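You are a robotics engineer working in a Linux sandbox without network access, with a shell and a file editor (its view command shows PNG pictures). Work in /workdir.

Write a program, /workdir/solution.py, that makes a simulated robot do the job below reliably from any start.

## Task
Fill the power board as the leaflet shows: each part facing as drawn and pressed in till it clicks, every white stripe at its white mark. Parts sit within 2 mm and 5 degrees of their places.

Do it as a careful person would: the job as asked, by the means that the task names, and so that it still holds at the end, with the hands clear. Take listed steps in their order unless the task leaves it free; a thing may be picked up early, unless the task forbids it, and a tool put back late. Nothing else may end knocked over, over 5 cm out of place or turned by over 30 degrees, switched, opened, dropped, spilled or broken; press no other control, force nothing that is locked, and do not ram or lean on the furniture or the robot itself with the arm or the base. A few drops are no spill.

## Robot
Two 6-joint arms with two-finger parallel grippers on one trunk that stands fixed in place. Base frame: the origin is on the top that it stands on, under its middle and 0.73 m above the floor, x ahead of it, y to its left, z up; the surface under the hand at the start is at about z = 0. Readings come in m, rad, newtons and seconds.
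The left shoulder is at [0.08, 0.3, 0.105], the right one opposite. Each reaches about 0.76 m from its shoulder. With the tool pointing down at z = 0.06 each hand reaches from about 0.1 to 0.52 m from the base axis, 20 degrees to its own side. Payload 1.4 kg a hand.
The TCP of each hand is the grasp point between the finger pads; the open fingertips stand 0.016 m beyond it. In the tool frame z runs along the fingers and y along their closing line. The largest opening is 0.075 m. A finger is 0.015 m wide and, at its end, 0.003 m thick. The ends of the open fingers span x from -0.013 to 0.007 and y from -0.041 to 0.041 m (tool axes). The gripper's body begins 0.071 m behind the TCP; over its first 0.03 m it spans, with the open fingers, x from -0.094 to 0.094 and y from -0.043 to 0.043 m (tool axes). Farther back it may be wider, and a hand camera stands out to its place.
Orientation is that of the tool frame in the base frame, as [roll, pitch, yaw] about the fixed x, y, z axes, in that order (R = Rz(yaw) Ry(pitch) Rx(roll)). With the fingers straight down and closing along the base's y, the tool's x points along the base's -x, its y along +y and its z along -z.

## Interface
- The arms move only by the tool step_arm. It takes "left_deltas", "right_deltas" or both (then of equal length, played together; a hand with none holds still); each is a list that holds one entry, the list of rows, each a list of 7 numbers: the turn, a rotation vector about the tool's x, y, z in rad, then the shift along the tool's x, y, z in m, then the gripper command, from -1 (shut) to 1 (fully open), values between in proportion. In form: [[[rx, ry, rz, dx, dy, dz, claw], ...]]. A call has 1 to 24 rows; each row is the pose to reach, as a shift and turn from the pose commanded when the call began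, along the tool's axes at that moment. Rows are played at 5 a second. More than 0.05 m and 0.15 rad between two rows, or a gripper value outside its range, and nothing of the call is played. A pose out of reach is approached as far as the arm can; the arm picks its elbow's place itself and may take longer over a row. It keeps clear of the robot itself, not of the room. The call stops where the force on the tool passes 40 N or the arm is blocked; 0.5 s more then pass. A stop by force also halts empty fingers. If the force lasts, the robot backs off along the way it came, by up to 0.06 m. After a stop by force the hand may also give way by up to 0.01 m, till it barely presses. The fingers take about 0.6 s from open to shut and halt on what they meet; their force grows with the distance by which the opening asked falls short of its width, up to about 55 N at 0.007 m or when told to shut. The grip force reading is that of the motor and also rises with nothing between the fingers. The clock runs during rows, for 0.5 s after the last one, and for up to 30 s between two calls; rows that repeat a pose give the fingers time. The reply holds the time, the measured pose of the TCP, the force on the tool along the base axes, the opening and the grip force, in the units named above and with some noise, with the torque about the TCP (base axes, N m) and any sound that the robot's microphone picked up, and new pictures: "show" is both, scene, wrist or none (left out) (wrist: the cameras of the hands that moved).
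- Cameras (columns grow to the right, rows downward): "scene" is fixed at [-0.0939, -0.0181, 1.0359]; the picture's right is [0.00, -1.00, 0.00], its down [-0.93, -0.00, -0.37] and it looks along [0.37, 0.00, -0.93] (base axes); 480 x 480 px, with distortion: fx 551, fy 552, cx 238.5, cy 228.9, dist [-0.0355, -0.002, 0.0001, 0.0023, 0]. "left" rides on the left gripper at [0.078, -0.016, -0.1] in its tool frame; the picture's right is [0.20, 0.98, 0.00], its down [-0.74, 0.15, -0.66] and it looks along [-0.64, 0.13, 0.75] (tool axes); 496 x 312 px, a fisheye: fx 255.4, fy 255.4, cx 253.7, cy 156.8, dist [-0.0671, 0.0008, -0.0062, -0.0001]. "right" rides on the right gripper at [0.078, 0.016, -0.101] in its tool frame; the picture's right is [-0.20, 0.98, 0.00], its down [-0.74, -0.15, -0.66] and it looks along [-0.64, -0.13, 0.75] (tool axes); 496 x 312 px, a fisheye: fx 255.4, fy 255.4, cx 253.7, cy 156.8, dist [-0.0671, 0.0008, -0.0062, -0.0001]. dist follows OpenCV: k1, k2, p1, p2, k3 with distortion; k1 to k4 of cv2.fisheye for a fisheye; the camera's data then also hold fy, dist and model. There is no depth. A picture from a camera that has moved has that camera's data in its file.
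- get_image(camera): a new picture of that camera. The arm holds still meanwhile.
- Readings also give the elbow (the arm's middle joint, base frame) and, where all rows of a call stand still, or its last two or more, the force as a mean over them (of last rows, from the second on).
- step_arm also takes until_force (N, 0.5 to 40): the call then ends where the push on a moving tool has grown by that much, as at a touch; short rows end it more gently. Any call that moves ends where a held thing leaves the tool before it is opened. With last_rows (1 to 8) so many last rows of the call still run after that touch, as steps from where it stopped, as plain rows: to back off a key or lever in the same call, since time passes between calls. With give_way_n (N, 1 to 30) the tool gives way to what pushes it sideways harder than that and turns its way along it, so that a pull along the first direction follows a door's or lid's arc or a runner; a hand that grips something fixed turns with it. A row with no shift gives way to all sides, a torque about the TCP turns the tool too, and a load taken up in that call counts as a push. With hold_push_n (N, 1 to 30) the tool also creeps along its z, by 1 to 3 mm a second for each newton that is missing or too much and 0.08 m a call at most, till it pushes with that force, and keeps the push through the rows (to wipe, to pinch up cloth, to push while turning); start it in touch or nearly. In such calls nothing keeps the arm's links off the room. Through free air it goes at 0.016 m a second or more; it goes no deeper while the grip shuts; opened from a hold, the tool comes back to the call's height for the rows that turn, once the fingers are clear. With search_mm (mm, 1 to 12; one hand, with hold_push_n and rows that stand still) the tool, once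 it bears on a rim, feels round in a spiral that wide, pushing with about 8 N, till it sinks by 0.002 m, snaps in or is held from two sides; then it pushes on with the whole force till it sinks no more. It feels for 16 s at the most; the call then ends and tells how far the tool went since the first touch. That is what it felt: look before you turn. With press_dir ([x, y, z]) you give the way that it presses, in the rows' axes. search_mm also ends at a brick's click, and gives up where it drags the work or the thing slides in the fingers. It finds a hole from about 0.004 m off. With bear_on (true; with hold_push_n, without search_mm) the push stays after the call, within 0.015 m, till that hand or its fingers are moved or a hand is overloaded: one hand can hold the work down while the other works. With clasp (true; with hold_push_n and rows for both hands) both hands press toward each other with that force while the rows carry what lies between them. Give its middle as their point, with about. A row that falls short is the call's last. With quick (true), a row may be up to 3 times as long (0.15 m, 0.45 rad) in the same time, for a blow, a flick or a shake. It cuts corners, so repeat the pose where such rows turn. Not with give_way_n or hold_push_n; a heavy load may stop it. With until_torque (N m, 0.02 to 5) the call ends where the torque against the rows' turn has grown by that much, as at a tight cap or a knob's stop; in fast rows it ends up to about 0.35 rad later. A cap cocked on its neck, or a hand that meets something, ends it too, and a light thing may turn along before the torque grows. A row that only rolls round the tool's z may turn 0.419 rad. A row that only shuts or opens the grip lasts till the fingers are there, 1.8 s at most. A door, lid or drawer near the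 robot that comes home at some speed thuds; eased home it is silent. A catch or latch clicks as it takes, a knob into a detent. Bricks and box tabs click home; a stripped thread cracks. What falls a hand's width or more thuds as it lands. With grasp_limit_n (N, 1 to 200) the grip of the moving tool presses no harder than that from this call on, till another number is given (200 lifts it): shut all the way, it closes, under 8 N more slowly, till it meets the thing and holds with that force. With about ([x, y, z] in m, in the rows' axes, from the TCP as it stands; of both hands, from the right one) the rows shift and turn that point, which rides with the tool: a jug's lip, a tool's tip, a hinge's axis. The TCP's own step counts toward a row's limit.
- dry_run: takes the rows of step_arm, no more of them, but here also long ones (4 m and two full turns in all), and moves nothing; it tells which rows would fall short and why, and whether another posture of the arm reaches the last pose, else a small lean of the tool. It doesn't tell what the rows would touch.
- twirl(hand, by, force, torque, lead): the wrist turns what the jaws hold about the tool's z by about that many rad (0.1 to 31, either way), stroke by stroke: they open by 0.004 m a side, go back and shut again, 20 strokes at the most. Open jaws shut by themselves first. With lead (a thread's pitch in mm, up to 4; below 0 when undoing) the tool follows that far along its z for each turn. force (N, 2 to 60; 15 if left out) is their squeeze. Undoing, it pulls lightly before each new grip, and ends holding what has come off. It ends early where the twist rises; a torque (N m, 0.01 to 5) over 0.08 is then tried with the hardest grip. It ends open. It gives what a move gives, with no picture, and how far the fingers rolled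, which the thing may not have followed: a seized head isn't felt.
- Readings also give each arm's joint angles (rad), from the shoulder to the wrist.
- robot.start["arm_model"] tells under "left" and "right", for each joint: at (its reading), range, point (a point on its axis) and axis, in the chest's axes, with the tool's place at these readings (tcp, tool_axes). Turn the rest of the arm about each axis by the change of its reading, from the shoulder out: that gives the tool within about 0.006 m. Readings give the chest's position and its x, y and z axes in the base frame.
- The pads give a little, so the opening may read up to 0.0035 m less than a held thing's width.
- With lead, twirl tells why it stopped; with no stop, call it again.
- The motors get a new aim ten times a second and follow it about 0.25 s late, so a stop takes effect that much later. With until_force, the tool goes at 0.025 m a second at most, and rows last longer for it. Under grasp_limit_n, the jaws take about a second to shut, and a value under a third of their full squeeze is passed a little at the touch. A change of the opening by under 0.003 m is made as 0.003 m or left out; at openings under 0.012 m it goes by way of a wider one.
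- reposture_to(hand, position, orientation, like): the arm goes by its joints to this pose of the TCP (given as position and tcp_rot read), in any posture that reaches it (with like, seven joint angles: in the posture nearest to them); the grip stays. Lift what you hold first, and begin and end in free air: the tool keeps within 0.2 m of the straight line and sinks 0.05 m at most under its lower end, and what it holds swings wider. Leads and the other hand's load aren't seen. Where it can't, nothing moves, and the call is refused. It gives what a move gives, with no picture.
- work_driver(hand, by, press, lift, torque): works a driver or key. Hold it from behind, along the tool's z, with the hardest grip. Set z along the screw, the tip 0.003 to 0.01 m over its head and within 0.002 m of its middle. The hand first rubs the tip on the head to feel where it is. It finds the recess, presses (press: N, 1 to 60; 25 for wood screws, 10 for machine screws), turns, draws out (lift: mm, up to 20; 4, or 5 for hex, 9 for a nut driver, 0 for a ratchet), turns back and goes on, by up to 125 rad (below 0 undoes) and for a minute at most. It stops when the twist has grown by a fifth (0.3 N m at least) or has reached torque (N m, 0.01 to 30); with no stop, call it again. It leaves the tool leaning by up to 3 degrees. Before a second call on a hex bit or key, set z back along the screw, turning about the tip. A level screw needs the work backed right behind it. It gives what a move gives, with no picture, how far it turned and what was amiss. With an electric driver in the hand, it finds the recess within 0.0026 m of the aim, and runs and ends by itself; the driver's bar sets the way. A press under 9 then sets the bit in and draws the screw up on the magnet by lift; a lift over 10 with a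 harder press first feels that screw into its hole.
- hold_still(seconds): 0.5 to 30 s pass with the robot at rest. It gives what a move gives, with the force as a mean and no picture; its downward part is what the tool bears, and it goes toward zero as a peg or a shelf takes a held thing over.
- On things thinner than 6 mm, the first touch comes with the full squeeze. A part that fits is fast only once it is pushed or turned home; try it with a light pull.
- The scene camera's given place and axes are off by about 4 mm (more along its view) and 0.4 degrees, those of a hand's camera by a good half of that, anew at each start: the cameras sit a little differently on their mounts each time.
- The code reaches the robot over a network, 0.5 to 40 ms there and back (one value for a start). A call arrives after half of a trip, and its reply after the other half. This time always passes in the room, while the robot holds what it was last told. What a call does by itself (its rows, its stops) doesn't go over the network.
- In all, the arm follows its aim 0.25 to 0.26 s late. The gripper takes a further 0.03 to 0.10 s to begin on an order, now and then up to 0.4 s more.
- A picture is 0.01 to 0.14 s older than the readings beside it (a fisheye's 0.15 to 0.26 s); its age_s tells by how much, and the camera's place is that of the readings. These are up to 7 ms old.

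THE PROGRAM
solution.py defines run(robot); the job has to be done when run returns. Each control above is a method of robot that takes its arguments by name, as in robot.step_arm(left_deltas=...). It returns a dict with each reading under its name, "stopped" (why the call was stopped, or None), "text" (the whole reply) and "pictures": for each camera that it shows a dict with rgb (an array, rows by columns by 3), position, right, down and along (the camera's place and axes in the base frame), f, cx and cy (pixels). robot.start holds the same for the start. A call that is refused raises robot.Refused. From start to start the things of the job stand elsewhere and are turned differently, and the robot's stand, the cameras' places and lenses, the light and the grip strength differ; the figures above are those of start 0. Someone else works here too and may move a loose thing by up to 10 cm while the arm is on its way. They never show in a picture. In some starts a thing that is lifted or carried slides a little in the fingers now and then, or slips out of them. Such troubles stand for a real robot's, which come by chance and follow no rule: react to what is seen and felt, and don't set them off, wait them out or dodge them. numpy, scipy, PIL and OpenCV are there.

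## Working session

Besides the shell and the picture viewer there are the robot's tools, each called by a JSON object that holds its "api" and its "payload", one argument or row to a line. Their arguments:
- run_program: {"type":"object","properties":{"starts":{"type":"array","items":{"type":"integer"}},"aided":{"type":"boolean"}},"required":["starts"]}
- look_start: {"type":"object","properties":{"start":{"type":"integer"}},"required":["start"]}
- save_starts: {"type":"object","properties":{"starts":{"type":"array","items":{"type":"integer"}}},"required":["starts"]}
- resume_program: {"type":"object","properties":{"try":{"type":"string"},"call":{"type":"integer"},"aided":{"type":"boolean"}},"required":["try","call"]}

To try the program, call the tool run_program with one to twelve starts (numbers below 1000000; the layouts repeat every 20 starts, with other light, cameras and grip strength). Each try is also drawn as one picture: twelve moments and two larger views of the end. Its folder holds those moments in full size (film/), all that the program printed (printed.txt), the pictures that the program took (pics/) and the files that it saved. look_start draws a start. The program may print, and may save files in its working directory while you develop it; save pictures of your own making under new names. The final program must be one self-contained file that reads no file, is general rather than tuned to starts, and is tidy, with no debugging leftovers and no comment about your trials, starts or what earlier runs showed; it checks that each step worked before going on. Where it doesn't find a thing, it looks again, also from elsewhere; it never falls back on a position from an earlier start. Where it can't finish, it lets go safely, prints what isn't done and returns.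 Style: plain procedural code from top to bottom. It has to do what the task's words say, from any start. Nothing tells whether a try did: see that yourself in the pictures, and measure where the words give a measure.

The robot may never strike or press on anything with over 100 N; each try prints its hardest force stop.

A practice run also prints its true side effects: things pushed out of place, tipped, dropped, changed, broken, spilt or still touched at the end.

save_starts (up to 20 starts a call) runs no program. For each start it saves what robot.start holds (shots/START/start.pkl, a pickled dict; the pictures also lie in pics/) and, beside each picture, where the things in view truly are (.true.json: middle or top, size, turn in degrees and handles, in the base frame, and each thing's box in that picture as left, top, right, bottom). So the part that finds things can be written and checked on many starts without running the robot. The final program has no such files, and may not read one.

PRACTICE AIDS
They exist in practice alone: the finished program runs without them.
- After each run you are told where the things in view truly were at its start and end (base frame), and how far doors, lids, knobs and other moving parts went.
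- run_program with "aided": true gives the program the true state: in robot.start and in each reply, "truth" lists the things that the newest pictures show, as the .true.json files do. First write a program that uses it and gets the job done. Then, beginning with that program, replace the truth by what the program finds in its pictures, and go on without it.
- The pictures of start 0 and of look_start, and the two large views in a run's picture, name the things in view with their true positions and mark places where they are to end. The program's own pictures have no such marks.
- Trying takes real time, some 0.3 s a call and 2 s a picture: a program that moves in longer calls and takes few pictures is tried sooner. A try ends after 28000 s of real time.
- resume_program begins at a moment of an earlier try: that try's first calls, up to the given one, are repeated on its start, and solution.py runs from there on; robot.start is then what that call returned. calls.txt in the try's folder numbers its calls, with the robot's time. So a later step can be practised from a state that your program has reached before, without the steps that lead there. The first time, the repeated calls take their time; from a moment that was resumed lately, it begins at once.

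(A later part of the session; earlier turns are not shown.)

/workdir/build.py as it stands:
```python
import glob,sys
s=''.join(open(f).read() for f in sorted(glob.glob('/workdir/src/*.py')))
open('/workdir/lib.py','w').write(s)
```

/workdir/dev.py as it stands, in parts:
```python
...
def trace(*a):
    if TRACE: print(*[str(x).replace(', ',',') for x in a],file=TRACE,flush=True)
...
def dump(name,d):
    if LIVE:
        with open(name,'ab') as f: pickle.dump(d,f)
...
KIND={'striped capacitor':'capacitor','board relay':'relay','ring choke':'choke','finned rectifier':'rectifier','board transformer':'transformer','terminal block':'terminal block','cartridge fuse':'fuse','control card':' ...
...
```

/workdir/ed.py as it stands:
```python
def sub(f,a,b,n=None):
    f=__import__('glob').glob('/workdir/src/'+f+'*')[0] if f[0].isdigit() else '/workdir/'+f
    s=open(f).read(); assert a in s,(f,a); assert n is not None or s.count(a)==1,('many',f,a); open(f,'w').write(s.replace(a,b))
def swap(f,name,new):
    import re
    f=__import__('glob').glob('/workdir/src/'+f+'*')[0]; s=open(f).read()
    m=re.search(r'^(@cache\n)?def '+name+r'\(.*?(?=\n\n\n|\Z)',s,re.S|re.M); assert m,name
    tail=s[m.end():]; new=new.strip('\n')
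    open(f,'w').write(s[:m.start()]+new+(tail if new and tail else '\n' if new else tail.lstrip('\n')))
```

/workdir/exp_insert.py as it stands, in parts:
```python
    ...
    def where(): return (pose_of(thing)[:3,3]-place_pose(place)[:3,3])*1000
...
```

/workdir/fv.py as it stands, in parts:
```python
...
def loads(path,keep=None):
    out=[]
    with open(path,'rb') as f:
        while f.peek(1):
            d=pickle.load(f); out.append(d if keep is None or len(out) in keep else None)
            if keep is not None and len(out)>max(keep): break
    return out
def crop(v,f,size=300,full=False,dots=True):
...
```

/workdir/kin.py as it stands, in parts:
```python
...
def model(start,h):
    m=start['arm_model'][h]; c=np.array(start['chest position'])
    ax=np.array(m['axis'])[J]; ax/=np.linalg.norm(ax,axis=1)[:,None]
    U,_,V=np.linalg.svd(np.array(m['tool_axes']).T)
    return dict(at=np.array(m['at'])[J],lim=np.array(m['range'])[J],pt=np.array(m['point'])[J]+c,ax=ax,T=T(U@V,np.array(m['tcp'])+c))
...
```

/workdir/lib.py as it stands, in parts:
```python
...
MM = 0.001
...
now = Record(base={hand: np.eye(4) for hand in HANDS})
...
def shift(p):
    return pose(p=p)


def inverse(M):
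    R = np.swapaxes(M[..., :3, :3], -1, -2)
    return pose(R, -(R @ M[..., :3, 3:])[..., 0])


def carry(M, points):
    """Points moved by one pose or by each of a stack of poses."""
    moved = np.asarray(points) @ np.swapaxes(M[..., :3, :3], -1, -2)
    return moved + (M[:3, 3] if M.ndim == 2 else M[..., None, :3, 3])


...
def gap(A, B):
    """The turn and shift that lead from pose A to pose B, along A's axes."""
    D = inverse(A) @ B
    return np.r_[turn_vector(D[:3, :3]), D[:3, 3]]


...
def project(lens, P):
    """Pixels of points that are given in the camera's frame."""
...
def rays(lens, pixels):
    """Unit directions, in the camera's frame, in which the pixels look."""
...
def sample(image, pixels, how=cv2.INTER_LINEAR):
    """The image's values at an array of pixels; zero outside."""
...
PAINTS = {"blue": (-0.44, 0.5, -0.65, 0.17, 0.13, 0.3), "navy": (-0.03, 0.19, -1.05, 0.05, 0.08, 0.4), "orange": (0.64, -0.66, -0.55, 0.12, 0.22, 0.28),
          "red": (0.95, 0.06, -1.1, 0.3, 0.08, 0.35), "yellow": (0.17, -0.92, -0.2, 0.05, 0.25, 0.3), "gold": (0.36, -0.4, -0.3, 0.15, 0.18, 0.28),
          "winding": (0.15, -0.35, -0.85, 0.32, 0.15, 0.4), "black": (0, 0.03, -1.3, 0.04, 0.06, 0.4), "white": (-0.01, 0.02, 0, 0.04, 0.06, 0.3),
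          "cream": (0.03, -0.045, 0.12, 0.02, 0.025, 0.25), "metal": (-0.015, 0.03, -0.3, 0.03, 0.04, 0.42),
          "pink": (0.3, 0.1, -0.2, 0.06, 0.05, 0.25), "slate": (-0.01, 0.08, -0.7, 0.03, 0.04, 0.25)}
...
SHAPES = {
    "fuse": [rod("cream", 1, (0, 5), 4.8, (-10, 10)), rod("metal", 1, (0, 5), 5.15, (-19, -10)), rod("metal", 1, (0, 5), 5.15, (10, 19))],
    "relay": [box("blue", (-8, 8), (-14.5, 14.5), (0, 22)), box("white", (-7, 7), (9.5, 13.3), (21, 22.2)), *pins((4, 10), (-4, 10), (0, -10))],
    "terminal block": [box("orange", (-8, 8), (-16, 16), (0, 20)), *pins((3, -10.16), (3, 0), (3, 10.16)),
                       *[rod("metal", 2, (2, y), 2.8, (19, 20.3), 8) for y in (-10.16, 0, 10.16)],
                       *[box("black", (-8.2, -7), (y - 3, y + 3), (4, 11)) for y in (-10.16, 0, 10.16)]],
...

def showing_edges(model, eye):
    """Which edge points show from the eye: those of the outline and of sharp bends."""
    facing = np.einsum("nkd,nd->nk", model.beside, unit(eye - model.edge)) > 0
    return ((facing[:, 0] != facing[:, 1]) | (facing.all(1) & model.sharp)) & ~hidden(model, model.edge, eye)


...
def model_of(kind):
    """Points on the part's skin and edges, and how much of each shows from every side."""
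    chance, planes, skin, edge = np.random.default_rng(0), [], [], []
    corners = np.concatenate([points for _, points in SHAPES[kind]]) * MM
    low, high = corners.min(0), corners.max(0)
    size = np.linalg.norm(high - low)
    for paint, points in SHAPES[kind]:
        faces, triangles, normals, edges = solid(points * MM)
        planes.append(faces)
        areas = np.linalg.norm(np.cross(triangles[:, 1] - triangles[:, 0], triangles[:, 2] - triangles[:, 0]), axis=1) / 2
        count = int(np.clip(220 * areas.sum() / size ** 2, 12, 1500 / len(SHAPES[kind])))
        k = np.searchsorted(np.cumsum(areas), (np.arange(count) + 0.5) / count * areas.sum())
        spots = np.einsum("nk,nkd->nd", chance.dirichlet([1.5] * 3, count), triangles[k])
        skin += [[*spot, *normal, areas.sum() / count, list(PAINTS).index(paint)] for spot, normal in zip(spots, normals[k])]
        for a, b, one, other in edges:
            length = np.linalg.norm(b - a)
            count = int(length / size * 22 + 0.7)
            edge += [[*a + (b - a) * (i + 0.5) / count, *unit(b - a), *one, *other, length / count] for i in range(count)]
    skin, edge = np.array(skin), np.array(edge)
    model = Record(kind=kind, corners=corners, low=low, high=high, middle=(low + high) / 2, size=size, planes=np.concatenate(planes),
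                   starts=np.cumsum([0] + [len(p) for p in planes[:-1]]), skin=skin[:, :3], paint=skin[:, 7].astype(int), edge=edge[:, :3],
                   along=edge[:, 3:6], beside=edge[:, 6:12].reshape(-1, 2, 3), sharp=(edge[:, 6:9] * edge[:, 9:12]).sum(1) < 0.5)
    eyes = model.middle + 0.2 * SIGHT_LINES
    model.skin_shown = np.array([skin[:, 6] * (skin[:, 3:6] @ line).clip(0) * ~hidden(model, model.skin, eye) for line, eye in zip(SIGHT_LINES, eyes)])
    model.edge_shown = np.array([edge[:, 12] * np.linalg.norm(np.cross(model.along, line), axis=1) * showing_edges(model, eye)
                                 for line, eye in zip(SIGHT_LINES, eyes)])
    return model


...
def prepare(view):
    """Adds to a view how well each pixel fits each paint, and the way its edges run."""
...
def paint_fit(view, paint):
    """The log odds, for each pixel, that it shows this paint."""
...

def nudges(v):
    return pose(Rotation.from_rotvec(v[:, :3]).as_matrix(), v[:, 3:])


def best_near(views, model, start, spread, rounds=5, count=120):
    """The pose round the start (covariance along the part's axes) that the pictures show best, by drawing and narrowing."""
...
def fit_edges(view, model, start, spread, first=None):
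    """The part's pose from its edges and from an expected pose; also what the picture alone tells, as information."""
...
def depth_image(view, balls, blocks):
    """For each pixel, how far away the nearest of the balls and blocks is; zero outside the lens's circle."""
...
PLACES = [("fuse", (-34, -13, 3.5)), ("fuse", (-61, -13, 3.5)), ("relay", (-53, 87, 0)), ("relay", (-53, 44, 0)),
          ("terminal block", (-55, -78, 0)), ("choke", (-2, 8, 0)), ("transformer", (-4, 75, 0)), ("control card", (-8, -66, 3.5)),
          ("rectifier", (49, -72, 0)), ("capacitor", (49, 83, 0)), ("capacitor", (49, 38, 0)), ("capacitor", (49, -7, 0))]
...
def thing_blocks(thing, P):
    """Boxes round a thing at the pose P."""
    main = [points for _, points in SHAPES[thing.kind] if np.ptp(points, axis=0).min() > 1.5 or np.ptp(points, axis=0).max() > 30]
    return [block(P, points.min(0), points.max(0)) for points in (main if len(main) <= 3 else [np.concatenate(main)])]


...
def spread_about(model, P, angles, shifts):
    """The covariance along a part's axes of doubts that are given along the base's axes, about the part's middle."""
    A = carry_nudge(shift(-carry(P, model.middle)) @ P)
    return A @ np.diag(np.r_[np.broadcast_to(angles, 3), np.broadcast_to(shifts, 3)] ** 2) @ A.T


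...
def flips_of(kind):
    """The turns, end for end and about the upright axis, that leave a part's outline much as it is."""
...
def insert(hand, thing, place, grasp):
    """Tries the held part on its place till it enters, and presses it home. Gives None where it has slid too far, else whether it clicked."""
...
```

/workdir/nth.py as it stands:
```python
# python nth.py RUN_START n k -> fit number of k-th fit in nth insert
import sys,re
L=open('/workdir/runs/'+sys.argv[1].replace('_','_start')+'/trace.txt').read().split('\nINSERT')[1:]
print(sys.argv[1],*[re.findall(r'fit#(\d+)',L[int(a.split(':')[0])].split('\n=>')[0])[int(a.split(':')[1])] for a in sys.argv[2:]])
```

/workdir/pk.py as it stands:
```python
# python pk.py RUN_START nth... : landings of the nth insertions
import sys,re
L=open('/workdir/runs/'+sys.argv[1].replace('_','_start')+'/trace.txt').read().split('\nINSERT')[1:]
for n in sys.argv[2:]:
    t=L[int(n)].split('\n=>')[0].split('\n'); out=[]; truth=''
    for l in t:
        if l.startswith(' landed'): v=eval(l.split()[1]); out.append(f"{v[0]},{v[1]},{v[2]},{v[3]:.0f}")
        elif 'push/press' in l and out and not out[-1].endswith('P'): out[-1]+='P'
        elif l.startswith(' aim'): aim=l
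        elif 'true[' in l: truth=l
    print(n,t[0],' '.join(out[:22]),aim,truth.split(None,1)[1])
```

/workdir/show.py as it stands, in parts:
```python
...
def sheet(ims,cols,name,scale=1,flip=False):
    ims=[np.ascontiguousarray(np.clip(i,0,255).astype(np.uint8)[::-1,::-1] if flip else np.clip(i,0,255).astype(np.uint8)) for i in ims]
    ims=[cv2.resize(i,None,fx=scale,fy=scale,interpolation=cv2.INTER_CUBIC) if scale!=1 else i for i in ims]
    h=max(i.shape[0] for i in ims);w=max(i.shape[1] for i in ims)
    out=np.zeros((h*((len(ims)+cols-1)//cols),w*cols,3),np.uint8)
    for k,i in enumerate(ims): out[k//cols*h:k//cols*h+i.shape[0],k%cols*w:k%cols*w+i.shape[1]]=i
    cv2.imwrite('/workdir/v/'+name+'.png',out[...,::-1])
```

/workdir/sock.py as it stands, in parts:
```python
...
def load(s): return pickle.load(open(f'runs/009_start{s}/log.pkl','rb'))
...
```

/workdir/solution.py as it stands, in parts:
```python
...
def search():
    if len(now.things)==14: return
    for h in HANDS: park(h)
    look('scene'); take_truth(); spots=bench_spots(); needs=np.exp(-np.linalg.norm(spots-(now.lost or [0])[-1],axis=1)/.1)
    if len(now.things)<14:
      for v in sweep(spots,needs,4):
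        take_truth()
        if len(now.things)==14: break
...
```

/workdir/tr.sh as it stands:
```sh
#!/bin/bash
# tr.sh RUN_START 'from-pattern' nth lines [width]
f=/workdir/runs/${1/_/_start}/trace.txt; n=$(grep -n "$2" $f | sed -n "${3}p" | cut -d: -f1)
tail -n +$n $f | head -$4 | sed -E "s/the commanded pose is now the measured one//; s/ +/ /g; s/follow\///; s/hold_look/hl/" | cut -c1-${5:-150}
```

```bash
cd /workdir && python nth.py 017_10 10:3 10:4 10:6 10:12 10:13 10:16; python pk.py 017_6 8; python pk.py 017_4 14; grep -c . runs/017_start10/trace.txt; python - <<'E'
import json,glob
d=json.load(open(glob.glob('shots/0/pics/*scene*.true.json')[0]))
print(json.dumps(d)[:1500])
E
```

```text
017_10 371 372 374 380 381 384
8  left relay 712.7 -0.3,-1.3,2.1,-6P -0.2,-1.4,1.8,-6P 1.9,-0.3,3.6,0 1.8,0.0,3.5,-2 -0.1,-0.0,1.7,-4P 0.1,-0.0,1.4,-5P 0.1,1.3,1.5,0P 0.2,1.2,1.3,0P 2.2,0.5,2.5,7P 2.1,0.4,0.8,7P  aim [1.1,0.4,-0.6,6.1] relay s0.71 t[0.2,0.3,0.0] d[-0.1,0.1,-0.0]  true[-2,0,3]y-90t2
14  left relay 2209.8 -10.8,-2.6,5.1,-28 -6.0,-1.8,4.9,-5 -3.2,-1.2,4.8,-4 -2.6,-1.1,4.7,-0 -1.4,-0.2,4.6,-4 -0.2,-1.1,4.8,7 1.3,-0.1,5.8,8 -1.3,-0.4,4.6,4 -0.3,-1.1,4.6,9 -0.7,-0.4,4.6,4 1.2,-0.1,5.1,3 -1.3,-0.3,4.5,3 1.1,0.2,4.3,2 1.0,0.2,4.3,2 0.8,0.1,4.4,2 0.4,-0.2,5.0,-3 -1.7,-0.7,4.4,-2 0.2,0.0,4.8,-1 0.2,-0.1,5.5,-8 -0.2,0.1,4.8,1 -0.7,0.2,5.0,2 -0.9,-0.0,5.8,-2  aim [0.3,0.6,-0.4,2.2] relay s0.59 t[-0.5,-3.1,0.2] d[0.3,-0.0,0.6]  true[0,0,-1]y-91t2
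3204
{"time_s": 0.0, "things": [{"name": "striped capacitor", "centre": [0.519, 0.27, 0.018], "size": [0.035, 0.035, 0.055], "yaw": 100.0, "tilt": 90, "foot_top_z": [0.0, 0.035], "box": [97, 132, 115, 151]}, {"name": "striped capacitor", "centre": [0.243, 0.341, 0.018], "size": [0.035, 0.035, 0.055], "yaw": -178.0, "tilt": 90, "foot_top_z": [0.0, 0.035], "box": [42, 248, 62, 278]}, {"name": "striped capacitor", "centre": [0.388, 0.305, 0.018], "size": [0.035, 0.035, 0.055], "yaw": 48.0, "tilt": 90, "foot_top_z": [0.0, 0.035], "box": [64, 183, 93, 212]}, {"name": "board relay", "centre": [0.465, 0.085, 0.008], "size": [0.029, 0.016, 0.027], "yaw": -165.0, "tilt": 90, "foot_top_z": [0.0, 0.016], "box": [178, 158, 194, 176]}, {"name": "board relay", "centre": [0.235, 0.142, 0.008], "size": [0.029, 0.016, 0.027], "yaw": -107.0, "tilt": 90, "foot_top_z": [0.0, 0.016], "box": [143, 262, 161, 280]}, {"name": "ring choke", "centre": [0.47, -0.06, 0.008], "size": [0.032, 0.018, 0.038], "yaw": -154.0, "tilt": 95, "foot_top_z": [-0.002, 0.019], "box": [246, 154, 264, 172]}, {"name": "finned rectifier", "centre": [0.359, -0.29, 0.016], "size": [0.05, 0.026, 0.045], "yaw": 151.0, "tilt": 83, "foot_top_z": [-0.001, 0.033], "box": [354, 195, 383, 226]}, {"name": "board transformer", "centre": [0.496, -0.326, 0.022], "size": [0.042, 0.032, 0.043], "yaw": 3.0, "tilt": 139, "foot_top_z": [-0.005, 0.048], "box": [369, 141, 390, 164]}, {"name": "terminal block", "centre": [0.163, -0.032, 0.008], "siz
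```

```bash
cd /workdir && cat > /tmp/a.py <<'E'
import sys; sys.path.insert(0,'/workdir')
from fv import *
d='runs/017_start10'; F=loads(d+'/fits.pkl'); I=[372,381]; V=loads(d+'/views.pkl',[F[i]['n'] for i in I]); ims=[]
for i in I:
    v=V[F[i]['n']]; f=F[i]
    ims+=[crop(v,f,600,False,False),crop(v,f,600,False,True)]
show.sheet(ims,2,'a')
E
PYTHONPATH=.:$PYTHONPATH python /tmp/a.py
```

```text
(no output)
```

View /workdir/v/a.png

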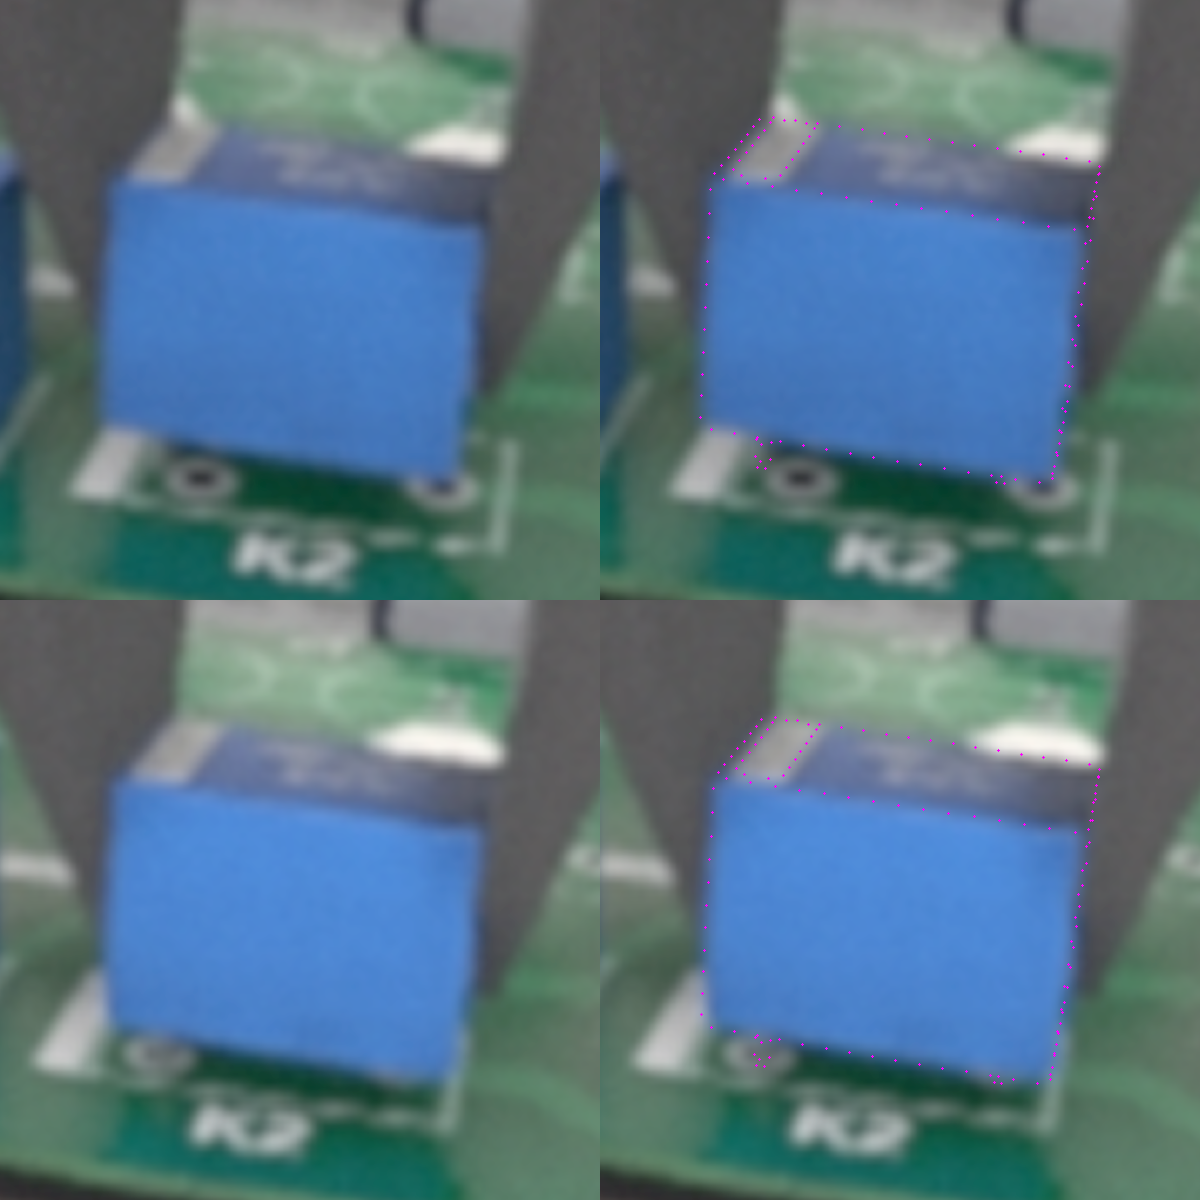

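```bash
cd /workdir && cat > /tmp/a.py <<'E'
import sys; sys.path.insert(0,'/workdir')
from fv import *
d='runs/017_start10'; F=loads(d+'/fits.pkl'); I=[371,374,375,380,386,387]; V=loads(d+'/views.pkl',[F[i]['n'] for i in I]); ims=[]
for i in I:
    v=V[F[i]['n']]; f=F[i]
    im=crop(v,f,800,False,False)[450:750]; g=gap(v['board']@shift(np.array(PLACES[3][1])*MM),f['P']); cv2.putText(im,f"{i} {(g[3:]*1000).round(1)} {np.degrees(g[:3]).round(1)}",(5,20),0,.7,(255,255,0),2); ims.append(im)
show.sheet(ims,2,'a')
E
PYTHONPATH=.:$PYTHONPATH python /tmp/a.py; ./tr.sh 017_10 ^INSERT 11 75 190 | tail -58
```

```text
 landed [-0.1,4.5,4.7,-2.5] tilt [35,22]
 2595.9 glide ['stops so far: 129'] l p[289.3,54.3,52.5] e[6,-25,-11,5,11,6] f[0.6,0.0,0.5] w28.3
 aim [0.3,0.0,-0.2,0.3]
 2598.8 peck/insert ['stops so far: 129'] l p[294.2,48.8,47.1] e[8,34,-12,8,11,11] f[-2.4,3.6,2.5] w28.3
 view#390 left m11 hl/insert
 fit#372 relay s0.40 t[0.1,0.3,0.3] d[-0.2,0.0,0.0] true[-1,0,0]y-91t1
 landed [1.7,3.5,4.6,-0.5] tilt [27,19]
 2600.4 glide ['stops so far: 129'] l p[291.1,52.9,51.5] e[9,-21,-20,15,12,11] f[1.0,0.3,-0.9] w28.3
 aim [0.3,0.0,-0.2,0.3]
 2603.4 peck/insert ['stops so far: 129'] l p[293.8,45.8,48.5] e[4,30,-3,-3,9,4] f[-2.5,3.7,2.6] w28.3
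 view#391 left m13 hl/insert
 fit#373 relay s0.41 t[0.5,0.1,0.3] d[-0.2,0.0,0.1] true[-1,0,-1]y-91t1
 landed [1.3,0.4,6.2,2.7] tilt [28,16]
 2604.7 glide ['stops so far: 129'] l p[291.4,49.5,51.4] e[5,-22,-20,13,7,4] f[0.7,0.4,-0.5] w28.3
 aim [0.1,0.0,-0.2,0.2]
 2607.6 peck/insert ['stops so far: 129'] l p[292.7,44.6,48.4] e[0,30,-6,-1,0,0] f[-1.9,4.8,3.5] w28.3
 view#392 left m13 hl/insert
 fit#374 relay s0.40 t[-0.1,-0.0,0.1] d[-0.4,-0.1,0.2] true[-1,0,-1]y-91t1
 landed [0.9,-0.3,6.4,2.4] tilt [28,6]
 2609.0 glide ['stops so far: 129'] l p[291.2,48.1,52.3] e[1,-24,-14,7,0,-1] f[0.6,-0.9,-1.3] w28.3
 aim [0.0,0.0,-0.2,0.2]
 2611.9 peck/insert ['stops so far: 129'] l p[293.5,45.2,48.4] e[3,35,-11,5,5,5] f[-2.8,4.3,2.4] w28.3
 view#393 left m14 hl/insert
 fit#375 relay s0.41 t[0.1,-0.1,0.1] d[-0.4,-0.1,0.2] true[-1,0,-1]y-91t1
 landed [1.0,-0.2,6.4,-1.7] tilt [22,7]
 2613.3 glide ['stops so far: 129'] l p[292.1,48.5,51.5] e[5,-23,-18,12,5,5] f[0.2,-0.6,-0.7] w28.0
 aim [-0.7,-0.1,0.4,0.1]
 2616.3 peck/insert ['stops so far: 129'] l p[293.3,45.0,48.3] e[3,32,-11,6,3,6] f[-2.3,4.5,4.1] w28.0
 view#394 left m16 hl/insert
 fit#376 relay s0.37 t[0.2,0.1,0.5] d[-0.2,0.0,0.1] true[-1,-1,-1]y-91t1
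 landed [1.0,-0.3,6.4,0.1] tilt [25,4]
 2617.7 glide ['stops so far: 129'] l p[291.2,48.8,52.8] e[4,-17,-24,13,3,7] f[1.3,0.6,-0.8] w28.0
 aim [-1.2,-0.2,1.0,-0.5]
 2620.7 peck/insert ['stops so far: 129'] l p[293.5,45.6,48.4] e[4,26,-5,1,-1,3] f[-2.1,4.1,2.0] w28.0
 view#395 left m14 hl/insert
 fit#377 relay s0.40 t[0.2,-0.1,0.3] d[-0.3,-0.0,0.1] true[-1,0,-1]y-91t1
 landed [0.9,-0.1,6.2,3.9] tilt [30,3]
 2622.0 glide ['stops so far: 129'] l p[293.3,46.2,55.7] e[5,-24,-9,7,-2,1] f[1.8,-0.5,0.2] w28.0
 aim [-1.3,-0.2,1.0,-0.5]
 2625.0 peck/insert ['stops so far: 129'] l p[293.5,45.4,48.5] e[5,28,-6,5,0,5] f[-2.7,2.7,2.5] w28.0
 view#396 left m13 hl/insert
 fit#378 relay s0.36 t[0.1,-0.1,0.2] d[-0.0,0.0,0.0] true[-1,0,-1]y-91t1
 landed [1.0,-0.5,6.5,1.5] tilt [26,1]
 2626.4 glide ['stops so far: 129'] l p[292.0,47.1,54.7] e[5,-22,-13,5,-1,4] f[1.0,0.0,0.0] w28.0
 aim [-1.3,-0.2,1.0,-0.5]
 2629.3 peck/insert ['stops so far: 129'] l p[290.4,44.9,46.9] e[4,30,-14,9,10,7] f[-1.8,3.2,2.5] w28.0
 view#397 left m12 hl/insert
 fit#379 relay s0.43 t[0.5,0.2,0.2] d[0.2,0.2,-0.2] true[-1,0,0]y-92t1
 landed [-2.3,-0.5,4.7,-7.1] tilt [23,13]
 2630.9 push/press ['stops so far: 129'] l p[291.0,45.6,46.7] e[1,40,42,37,-34,-11] f[0.5,-2.0,8.8] w28.0
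 view#398 left m12 hl/press
 fit#380 relay s0.45 t[0.3,0.2,0.1] d[0.1,0.1,-0.1] true[-1,0,0]y-92t1
 landed [-1.9,-0.6,4.7,-14.2] tilt [29,16]
 2632.5 push/press ['stops so far: 129'] l p[290.9,45.1,46.8] e[-4,-3,-1,10,-12,-9] f[-1.1,0.6,0.4] w28.0
 2633.8 glide ['stops so far: 129'] l p[289.8,46.9,52.8] e[-3,-25,-15,11,-9,-6] f[-0.1,0.0,0.5] w28.0
 aim [-1.1,-0.2,0.6,-1.0]
 2636.8 peck/insert ['stops so far: 129'] l p[291.2,44.6,46.9] e[4,27,-9,6,8,5] f[-2.5,5.5,2.7] w28.0
 view#399 left m10 hl/insert
```

View /workdir/v/a.png

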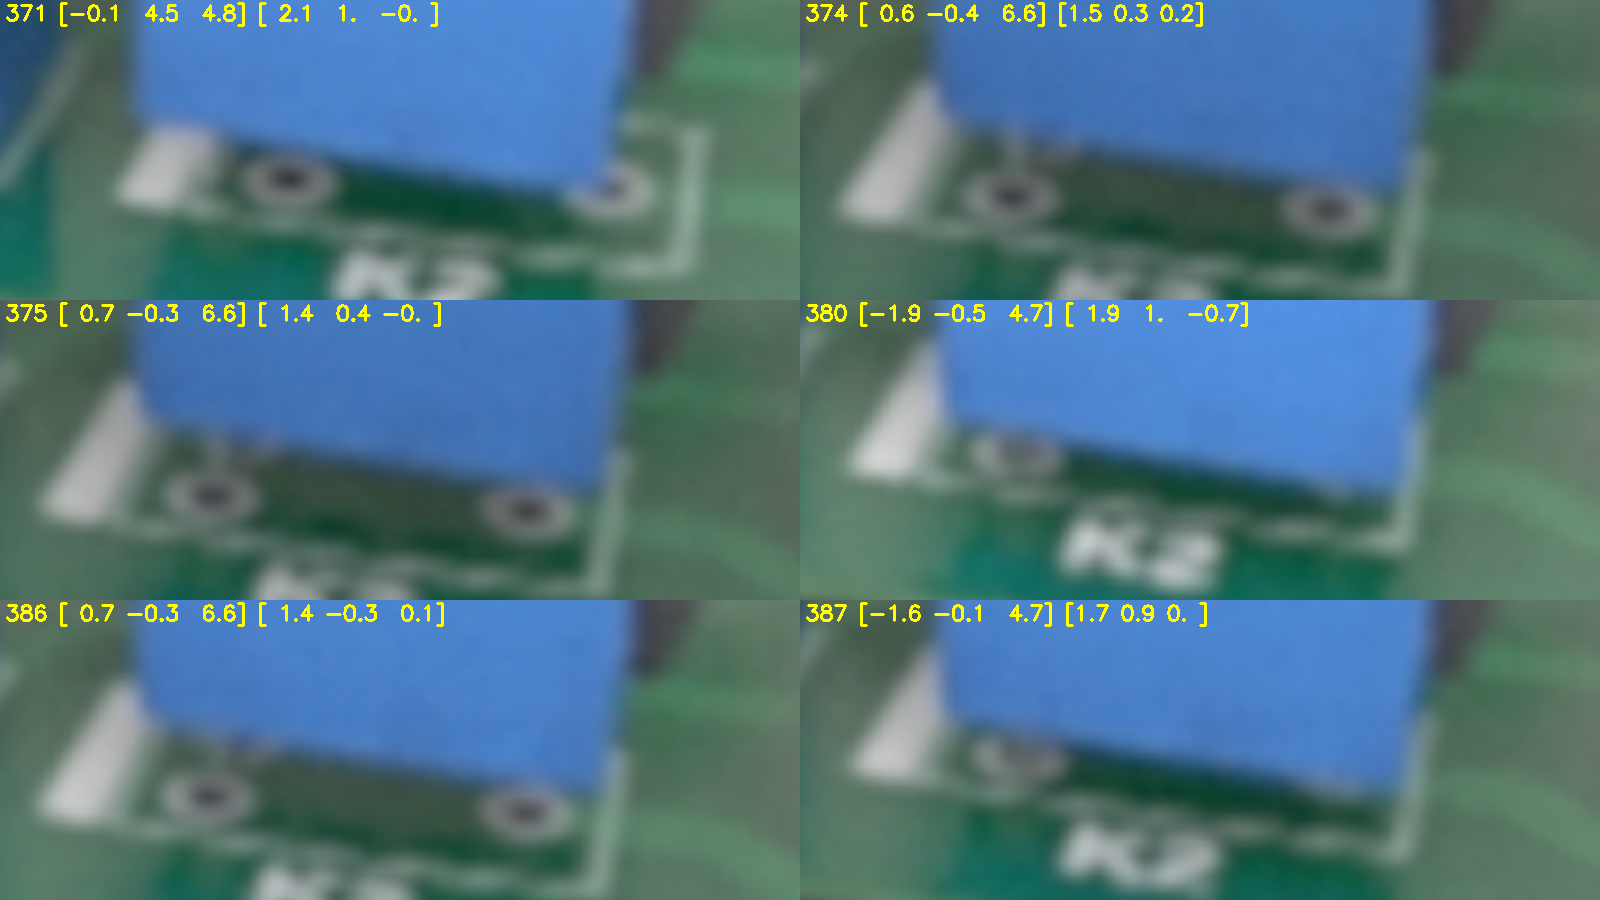

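```bash
cd /workdir && cat > /tmp/a.py <<'E'
import re,glob
for s in (0,4,5,6,7,10):
  for n,t in enumerate(open(f'runs/017_start{s}/trace.txt').read().split('\nINSERT')[1:]):
    res=t.split('\n=>')[1].split('\n')[0] if '\n=>' in t else ''
    t=t.split('\n=>')[0].split('\n')
    if 'fuse' in t[0] or '!' in res or '?' in res: continue
    out=[]
    for l in t:
        if l.startswith(' landed'): v=eval(l.split()[1]); out.append(f"{v[0]},{v[1]},{v[2]}")
        elif 'push/press' in l: out.append('P%s'%re.search(r' p\[.*?,.*?,(.*?)\]',l)[1]+('*' if 'snap' in l else ''))
        elif 'peck/insert' in l and 'snap' in l: out.append('*')
    print(s,n,t[0][1:16],res,' '.join(out[-16:]))
E
python /tmp/a.py; ls runs; grep -il snap runs/01[3-6]*/printed.txt
```

```text
6 7 right relay 602  Ir1 -0.5,-0.5,1.6 P51.4 -0.7,-0.5,1.4 P50.4 P44.4* P48.9
6 8 left relay 712.  Il6 0.1,1.3,1.5 P49.3 0.2,1.2,1.3 P48.7 P48.1 P46.8 P44.3 P43.3 P42.9 P49.6 2.2,0.5,2.5 P48.4 2.1,0.4,0.8 P46.1 P43.4* P44.2
6 9 left terminal b  Il1 -0.2,-0.4,1.1 P44.2 -0.1,-0.5,-0.8 P43.2 P41.6* P43.4
6 14 right choke 146  Ir2 -1.2,0.1,4.5 0.8,-0.1,1.2 P43.7 -0.6,0.1,-2.0 P42.1* P45.1
6 22 left transforme  Il1 -1.0,0.0,1.7 P60.0 -0.6,0.2,0.7 P59.3 P57.7* P59.4
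10 4 left relay 814.  Il15 P50.0 -2.4,1.1,2.4 P49.6 P49.2 P48.6 P46.1 P44.0 P43.6 P50.4 0.3,-0.7,4.1 P50.1 0.5,-0.1,2.4 P49.5 P48.7 P44.2* P45.0
002_start1
003_start0
004_start0
004_start10
004_start20
005_start0
006_start0
007_start0
007_start10
007_start13
007_start14
007_start5
007_start8
007_start9
008_start10
009_start0
009_start19
009_start5
009_start8
010_start0
010_start19
010_start5
010_start8
011_start0
011_start5
012_start0
012_start19
012_start5
012_start8
013_start0
013_start1
013_start2
014_start0
014_start19
014_start5
014_start8
015_start1
015_start2
016_start0
016_start22
017_start0
017_start10
017_start4
017_start5
017_start6
017_start7
runs/014_start0/printed.txt
runs/014_start19/printed.txt
runs/014_start5/printed.txt
```

```bash
cd /workdir
cat > offl.py <<'E'
# offline helpers: rebuild logged views
from dev import *
def stream(path):
    with open(path,'rb') as f:
        while f.peek(1):
            try: yield pickle.load(f)
            except EOFError: return
def revive(d,but=None):
    v=Record(hand=d['hand'],lens=d['lens'],marks=d['marks'],rgb=d['rgb'].astype(np.float32),camera=d['camera'],balls=d['balls'],truth=d['truth'],board=d['board'],things=d['things'],tag=d['tag'])
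    v.grey=v.rgb[...,:2].mean(-1); prepare(v); return v
def occlude(v,P,model):
    c=carry(P,model.middle)
    blocks=[b for k,Q,h,p in v.things if np.linalg.norm(carry(Q,model_of(k).middle)-c)>.012 for b in thing_blocks(Record(kind=k),Q)]
    v.depth=depth_image(v,v.balls,blocks)
def true_flip(v,kind,P):
    """index of the flip of P that agrees with the truth, or None"""
    m=model_of(kind); c=carry(P,m.middle); T=[t for t in v.truth if KIND.get(t['name'])==kind]
    if not T: return None
    t=min(T,key=lambda t:np.linalg.norm(t['centre']-c))
    if np.linalg.norm(t['centre']-c)>.015: return None
    Q=P@flips_of(kind)
    yaw=np.degrees(np.arctan2(-Q[:,1,1],-Q[:,0,1])); tilt=np.degrees(np.arccos(Q[:,2,2].clip(-1,1)))
    e=abs((yaw-t['yaw']+180)%360-180)*np.hypot(Q[:,0,1],Q[:,1,1])+abs(tilt-t['tilt'])*2
    if t['centre'][2]<.024 and abs(t['tilt']-90)<3: e=e+30*(Q[:,2,0]<0)
    o=np.argsort(e)
    return o[0] if e[o[0]]<25 and e[o[1]]-e[o[0]]>20 else None
E
cat > /tmp/a.py <<'E'
from offl import *
out=[]
for s in (0,4,5,6,7,10):
    d=f'runs/017_start{s}'; F=loads(d+'/fits.pkl'); by={}
    last={}
    for i,f in enumerate(F):
        if f['kind'] in('fuse',): continue
        by.setdefault(f['n'],[]).append((i,f))
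    prev=None
    for n,vd in enumerate(stream(d+'/views.pkl')):
        if n not in by: continue
        for i,f in by[n]:
            key=(f['kind'],vd['hand']); rel=inverse(vd['camera'])@f['P']
            if key in last and np.linalg.norm(gap(last[key],rel)*[1,1,1,20,20,20])<.15 and i%6: continue
            last[key]=rel
            out.append(dict(s=s,i=i,f=f,v=vd))
pickle.dump(out,open('/tmp/flipset.pkl','wb'))
import collections
print(collections.Counter((o['f']['kind'],o['f']['tag']) for o in out))
E
PYTHONPATH=.:$PYTHONPATH python /tmp/a.py; ls -la /tmp/flipset.pkl
```

```text
Counter({('relay', 'hold_look/insert'): 80, ('relay', 'hand_over/next_step'): 38, ('transformer', 'hold_look/insert'): 26, ('relay', 'hold_look/hand_over'): 20, ('choke', 'hold_look/insert'): 19, ('relay', 'check_things/pick'): 14, ('terminal block', 'check_things/pick'): 8, ('relay', 'hold_look/press'): 7, ('transformer', 'hand_over/next_step'): 7, ('choke', 'hand_over/next_step'): 6, ('relay', 'hold_look/pick'): 5, ('capacitor', 'check_things/pick'): 5, ('transformer', 'hold_look/hand_over'): 5, ('transformer', 'check_things/pick'): 4, ('terminal block', 'hand_over/next_step'): 3, ('choke', 'hold_look/hand_over'): 3, ('terminal block', 'hold_look/hand_over'): 2, ('choke', 'check_things/pick'): 2, ('transformer', 'hold_look/press'): 2, ('rectifier', 'check_things/pick'): 2, ('terminal block', 'hold_look/pick'): 1, ('terminal block', 'hold_look/press'): 1, ('choke', 'hold_look/pick'): 1, ('transformer', 'hold_look/pick'): 1})
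-rw-r--r-- 1 agent agent 123159643 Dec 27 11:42 /tmp/flipset.pkl
```

```bash
cd /workdir && cat > /tmp/e.py <<'E'
from ed import *
sub('05','''def showing_edges(''','''def paints_along(model, M, lines):
    """The paint that each line of sight meets on the part at the pose M (camera's frame), -1 for none, and how far away."""
    inside, pace = model.planes[:, :3] @ inverse(M)[:3, 3:] + model.planes[:, 3:], model.planes[:, :3] @ (lines @ M[:3, :3]).T + 1e-12
    enter = np.maximum.reduceat(np.where(pace < 0, -inside / pace, 0), model.starts)
    ranges = np.where(enter < np.minimum.reduceat(np.where(pace > 0, -inside / pace, 9), model.starts), enter, 9)
    return np.where(ranges.min(0) < 9, model.paints[ranges.argmin(0)], -1), ranges.min(0)


def showing_edges(''')
sub('05','''    eyes = model.middle''','''    model.paints = np.array([list(PAINTS).index(paint) for paint, _ in SHAPES[kind]])
    eyes = model.middle''')
sub('15','''def nudges(v):''','''def paint_scores(view, model, poses):
    """The log odds that the picture shows the part at each of the poses, from the pixels that these would paint differently."""
    Ms = inverse(view.camera) @ poses
    corners = project(view.lens, carry(Ms, model.corners)).reshape(-1, 2)
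    low, high = corners.min(0).clip(0, 500), corners.max(0).clip(2, 502)
    step = max((high - low).max() / 70, 0.7)
    pixels = np.stack(np.meshgrid(np.arange(low[0], high[0], step), np.arange(low[1], high[1], step)), -1)
    paints, ranges = np.array([paints_along(model, M, rays(view.lens, pixels).reshape(-1, 3)) for M in Ms]).swapaxes(0, 1).reshape((2, -1) + pixels.shape[:2])
    seen = (sample(view.depth, pixels, cv2.INTER_NEAREST) > np.where(ranges < 9, ranges, 0).max(0) - 0.002) & (paints != paints[0]).any(0)
    fits = [sample(paint_fit(view, name), pixels) if k in model.paints else 0 for k, name in enumerate(PAINTS)]
    scores = np.array([sum(fit * (paint == k) for k, fit in enumerate(fits)) for paint in paints])
    steady = (ndimage.minimum_filter(paints, (1, 3, 3)) == ndimage.maximum_filter(paints, (1, 3, 3))).all(0)
    return (scores * seen * np.where(steady, 1, 0.15)).sum((1, 2)) * step ** 2 / 25


def nudges(v):''')
E
PYTHONPATH=. python /tmp/e.py && python build.py && cat > /tmp/b.py <<'E'
from offl import *
import collections
now.chance=np.random.default_rng(0)
S=pickle.load(open('/tmp/flipset.pkl','rb')); R=[]
for o in S:
    f=o['f']; k=f['kind']
    if k=='capacitor' or f['score']<.15: continue
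    v=revive(o['v']); m=model_of(k); P=f['P']; occlude(v,P,m)
    t=true_flip(v,k,P)
    if t is None: continue
    poses=P@flips_of(k)
    if k in('relay','terminal block'): pass
    else:
        poses=np.array([M if i==0 or (i==1 and k in('transformer','choke')) else fit_edges(v,m,M,spread_about(m,M,.05,.003),best_near([v],m,M,spread_about(m,M,.05,.003),3,60))[0] for i,M in enumerate(poses)])
    sc=paint_scores(v,m,poses); sc=sc-sc[t]; rest=np.delete(sc,t)
    if k=='choke': rest=sc[[2,3]] if t<2 else sc[[0,1]]
    R.append((k,o['s'],o['i'],f['tag'],t,sc.round(1),rest.max()))
for k in set(r[0] for r in R):
    m=np.array([r[6] for r in R if r[0]==k]); print(k,len(m),np.percentile(m,[0,10,25,50,75,90,100]).round(1))
for r in R:
    if r[6]>.7: print(*r[:6])
E
time PYTHONPATH=.:$PYTHONPATH python /tmp/b.py
```

```text
terminal block 14 [-2.5 -1.6 -1.1 -0.3  0.1  0.2  0.5]
transformer 41 [-12.8  -0.1  -0.    0.    0.    0.1  17.6]
choke 30 [-263.5  -63.   -28.9  -20.7   -5.6    7.    37.4]
rectifier 2 [-5.6 -5.2 -4.6 -3.7 -2.8 -2.3 -1.9]
relay 122 [-8.1 -5.1 -1.6 -0.2  0.4  0.7  0.9]
relay 4 358 hold_look/hand_over 0 [ 0.  -0.   0.7  0.7]
relay 6 99 hold_look/hand_over 0 [  0.   -0.4 -10.9   0.7]
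choke 6 151 hold_look/hand_over 0 [ 0.   0.  10.8  4.9]
choke 6 257 hand_over/next_step 1 [0.  0.  2.6 2.8]
choke 6 258 hand_over/next_step 1 [0.  0.  6.6 6.3]
choke 6 261 hand_over/next_step 1 [ 0.   0.  37.2 37.4]
choke 6 262 hand_over/next_step 1 [ 0.   0.  -3.8 11.4]
transformer 6 270 check_things/pick 1 [-2.4  0.   6.6 17.6]
transformer 6 271 check_things/pick 1 [-8.9  0.  -5.6  5.8]
relay 10 48 hold_look/press 3 [ 0.8 -7.6  0.6  0. ]
relay 10 84 hold_look/insert 3 [ 0.6 -7.   0.7  0. ]
relay 10 90 hold_look/insert 3 [ 0.5 -6.6  0.9  0. ]
relay 10 102 hold_look/insert 3 [ 0.7 -6.9  0.7  0. ]
relay 10 210 hold_look/insert 3 [ 0.8 -8.6  0.5  0. ]
relay 10 246 hold_look/insert 3 [ 0.8 -8.1  0.3  0. ]
relay 10 282 hold_look/insert 3 [ 0.8 -7.9  0.4  0. ]
relay 10 288 hold_look/insert 3 [ 0.8 -8.5  0.5  0. ]
relay 10 294 hold_look/insert 3 [ 0.8 -8.8  0.5  0. ]
real	0m23.258s
user	0m30.541s
sys	0m0.256s
```

```bash
cd /workdir && python fv.py 017_10 48 84 210 017_4 358 017_6 99 151 257 261 262 270 271 275 280 290 300
```

```text
(no output)
```

View /workdir/v/a.png

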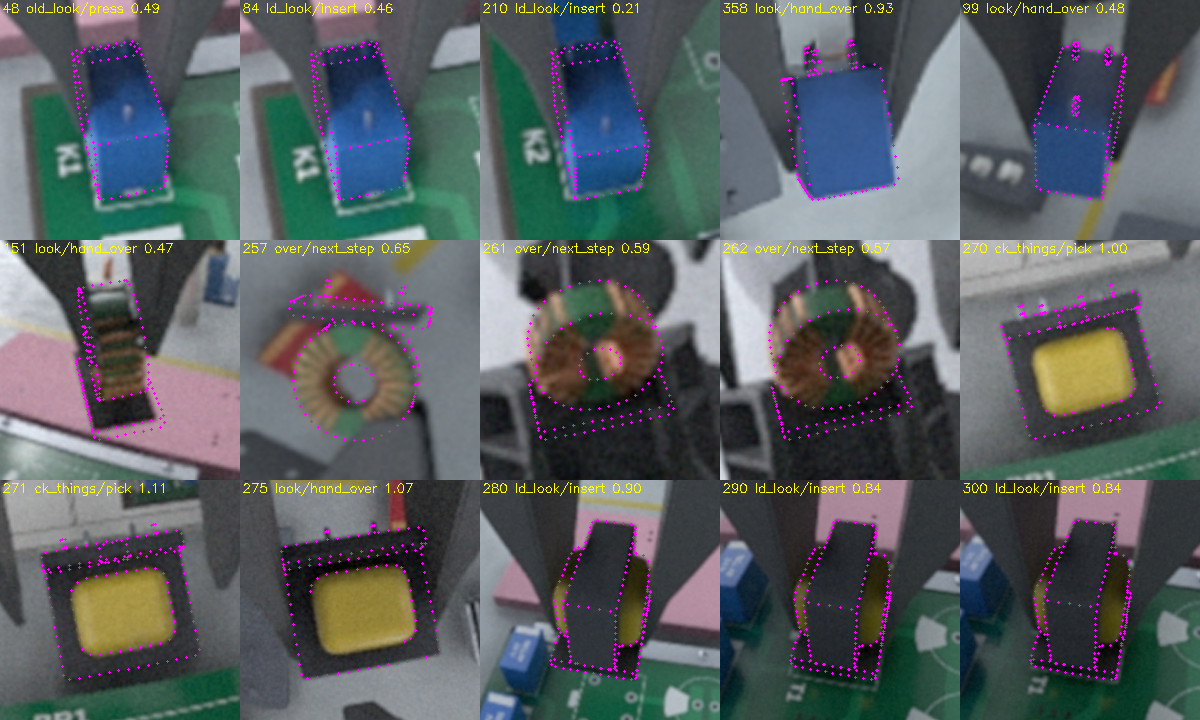

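```bash
cd /workdir && cat > /tmp/e.py <<'E'
from ed import *
swap('15','paint_scores','''def marking_score(view, model, P):
    """The log odds that the part's markings stand out from its ground colour where the pose P puts them; zero where none would show."""
    M = inverse(view.camera) @ P
    corners = project(view.lens, carry(M, model.corners)).clip(0, 500)
    pixels = np.stack(np.meshgrid(*[np.arange(low - 2, high + 3) for low, high in zip(corners.min(0), corners.max(0))]), -1)
    paint, ranges = (values.reshape(pixels.shape[:2]) for values in paints_along(model, M, rays(view.lens, pixels).reshape(-1, 3)))
    seen = ndimage.binary_erosion((paint >= 0) & (sample(view.depth, pixels, cv2.INTER_NEAREST) > ranges - 0.002), iterations=2)
    tone, ground, score = sample(view.tone, pixels), model.paints[0], 0
    for mark in set(model.paints) - {ground}:
        mask = ndimage.gaussian_filter((paint == mark) * 1.0, 1.2)
        near = seen & ndimage.binary_dilation(paint == mark, iterations=5) & ~ndimage.binary_dilation((paint != mark) & (paint != ground) & (paint >= 0))
        if near.sum() > 10:
            contrast = np.subtract(*[list(PAINTS.values())[k][:3] for k in (mark, ground)])
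            telling, mask = contrast * [1, 1, 0.1], mask[near] - mask[near].mean()
            strength = mask @ tone[near] @ telling / (mask @ mask * (contrast @ telling) + 1e-6)
            score += 4 * np.clip(strength / 0.3 - 1, -1, 1) * (1 - np.exp(-mask @ mask / 12))
    return score''')
E
PYTHONPATH=. python /tmp/e.py && python build.py && sed -i 's/sc=paint_scores(v,m,poses); /raw=sc=np.array([marking_score(v,m,M) for M in poses]); /; s/t,sc.round(1),rest/t,raw.round(1),rest/' /tmp/b.py && time PYTHONPATH=.:$PYTHONPATH python /tmp/b.py
```

```text
relay 122 [-5.7 -5.2 -4.  -2.1 -1.   0.8  1.9]
terminal block 14 [-6.  -4.  -2.6 -1.8 -1.6 -1.1  1.5]
transformer 41 [-0.  -0.  -0.   0.   0.   0.   3.7]
rectifier 2 [-3.5 -3.4 -3.2 -3.  -2.7 -2.5 -2.4]
choke 30 [-6.6 -5.7 -2.8 -2.1 -0.1  0.2  0.7]
relay 4 358 hold_look/hand_over 0 [0.  0.9 0.2 0.1]
terminal block 6 36 check_things/pick 0 [ 1.6 -4.3  3.1 -2.5]
relay 6 88 check_things/pick 2 [-0.5  3.   1.4  1.4]
relay 6 90 check_things/pick 2 [-0.7  3.1  1.5  1.6]
relay 6 92 check_things/pick 2 [-1.9  3.3  2.3  0.4]
transformer 6 275 hold_look/hand_over 0 [4.  3.8 4.  7.7]
transformer 6 318 hold_look/insert 1 [4.  4.  5.2 0.8]
transformer 6 324 hold_look/insert 1 [4.  4.  5.  1.1]
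relay 10 19 check_things/pick 3 [ 3.   0.4 -0.6  1.2]
relay 10 20 check_things/pick 3 [2.4 1.6 1.1 1. ]
relay 10 21 check_things/pick 3 [3.2 2.1 1.8 1.7]
relay 10 24 hand_over/next_step 3 [ 3.3 -2.6 -0.5  1.5]
relay 10 25 hand_over/next_step 3 [ 3.5 -2.3 -1.7  1.9]
relay 10 136 check_things/pick 3 [3.  1.1 1.  1.2]
relay 10 138 check_things/pick 3 [1.2 1.2 0.5 0.4]
relay 10 140 check_things/pick 3 [2.1 2.  1.  1. ]
relay 10 144 hand_over/next_step 3 [ 3.7 -2.7 -0.9  1.8]
real	0m37.314s
user	0m43.802s
sys	0m0.922s
```

```bash
cd /workdir && python fv.py 017_10 19 bare 19 21 24 25 bare 017_6 88 bare 88 92 bare 36 bare 36 bare 318 bare 318 bare 017_4 358 bare 358; grep -E "fit#(19|21|24|25) " runs/017_start10/trace.txt;  grep -E "fit#(88|92|36) " runs/017_start6/trace.txt
```

```text
  fit#19 relay s0.70 t[1.5,-179.7,-0.2] d[4.3,-6.9,-0.3] [0.0,-0.09,-0.07,-0.07] true[-4,7,0]y25t90
  fit#21 relay s0.76 t[-0.1,0.8,-0.9] d[0.7,0.1,-0.3] [0.0,-0.28,-0.02,-0.22] true[-4,6,2]y25t90
  fit#24 relay s0.90 t[-0.1,0.8,1.1] d[-0.8,-0.2,5.0] [0.0,-0.54,-0.1,-0.57] true[-1,0,0]y169t160
  fit#25 relay s0.96 t[0.3,1.3,1.4] d[1.4,-0.3,3.6] [0.0,-0.6,-0.19,-0.6] true[-3,0,1]y169t160
  fit#36 termi s0.98 t[0.1,1.7,0.4] d[1.8,-1.9,-0.5]  true[-2,2,0]y23t90
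  fit#88 relay s1.00 t[-180.0,1.5,1.1] d[-4.1,5.8,-0.4] [0.0,-0.05,-0.07,-0.12] true[4,-6,0]y-143t90
  fit#92 relay s1.11 t[-0.1,0.2,0.4] d[-0.2,0.4,-0.2] [0.0,-0.11,-0.08,-0.22] true[4,-5,1]y-143t90
```

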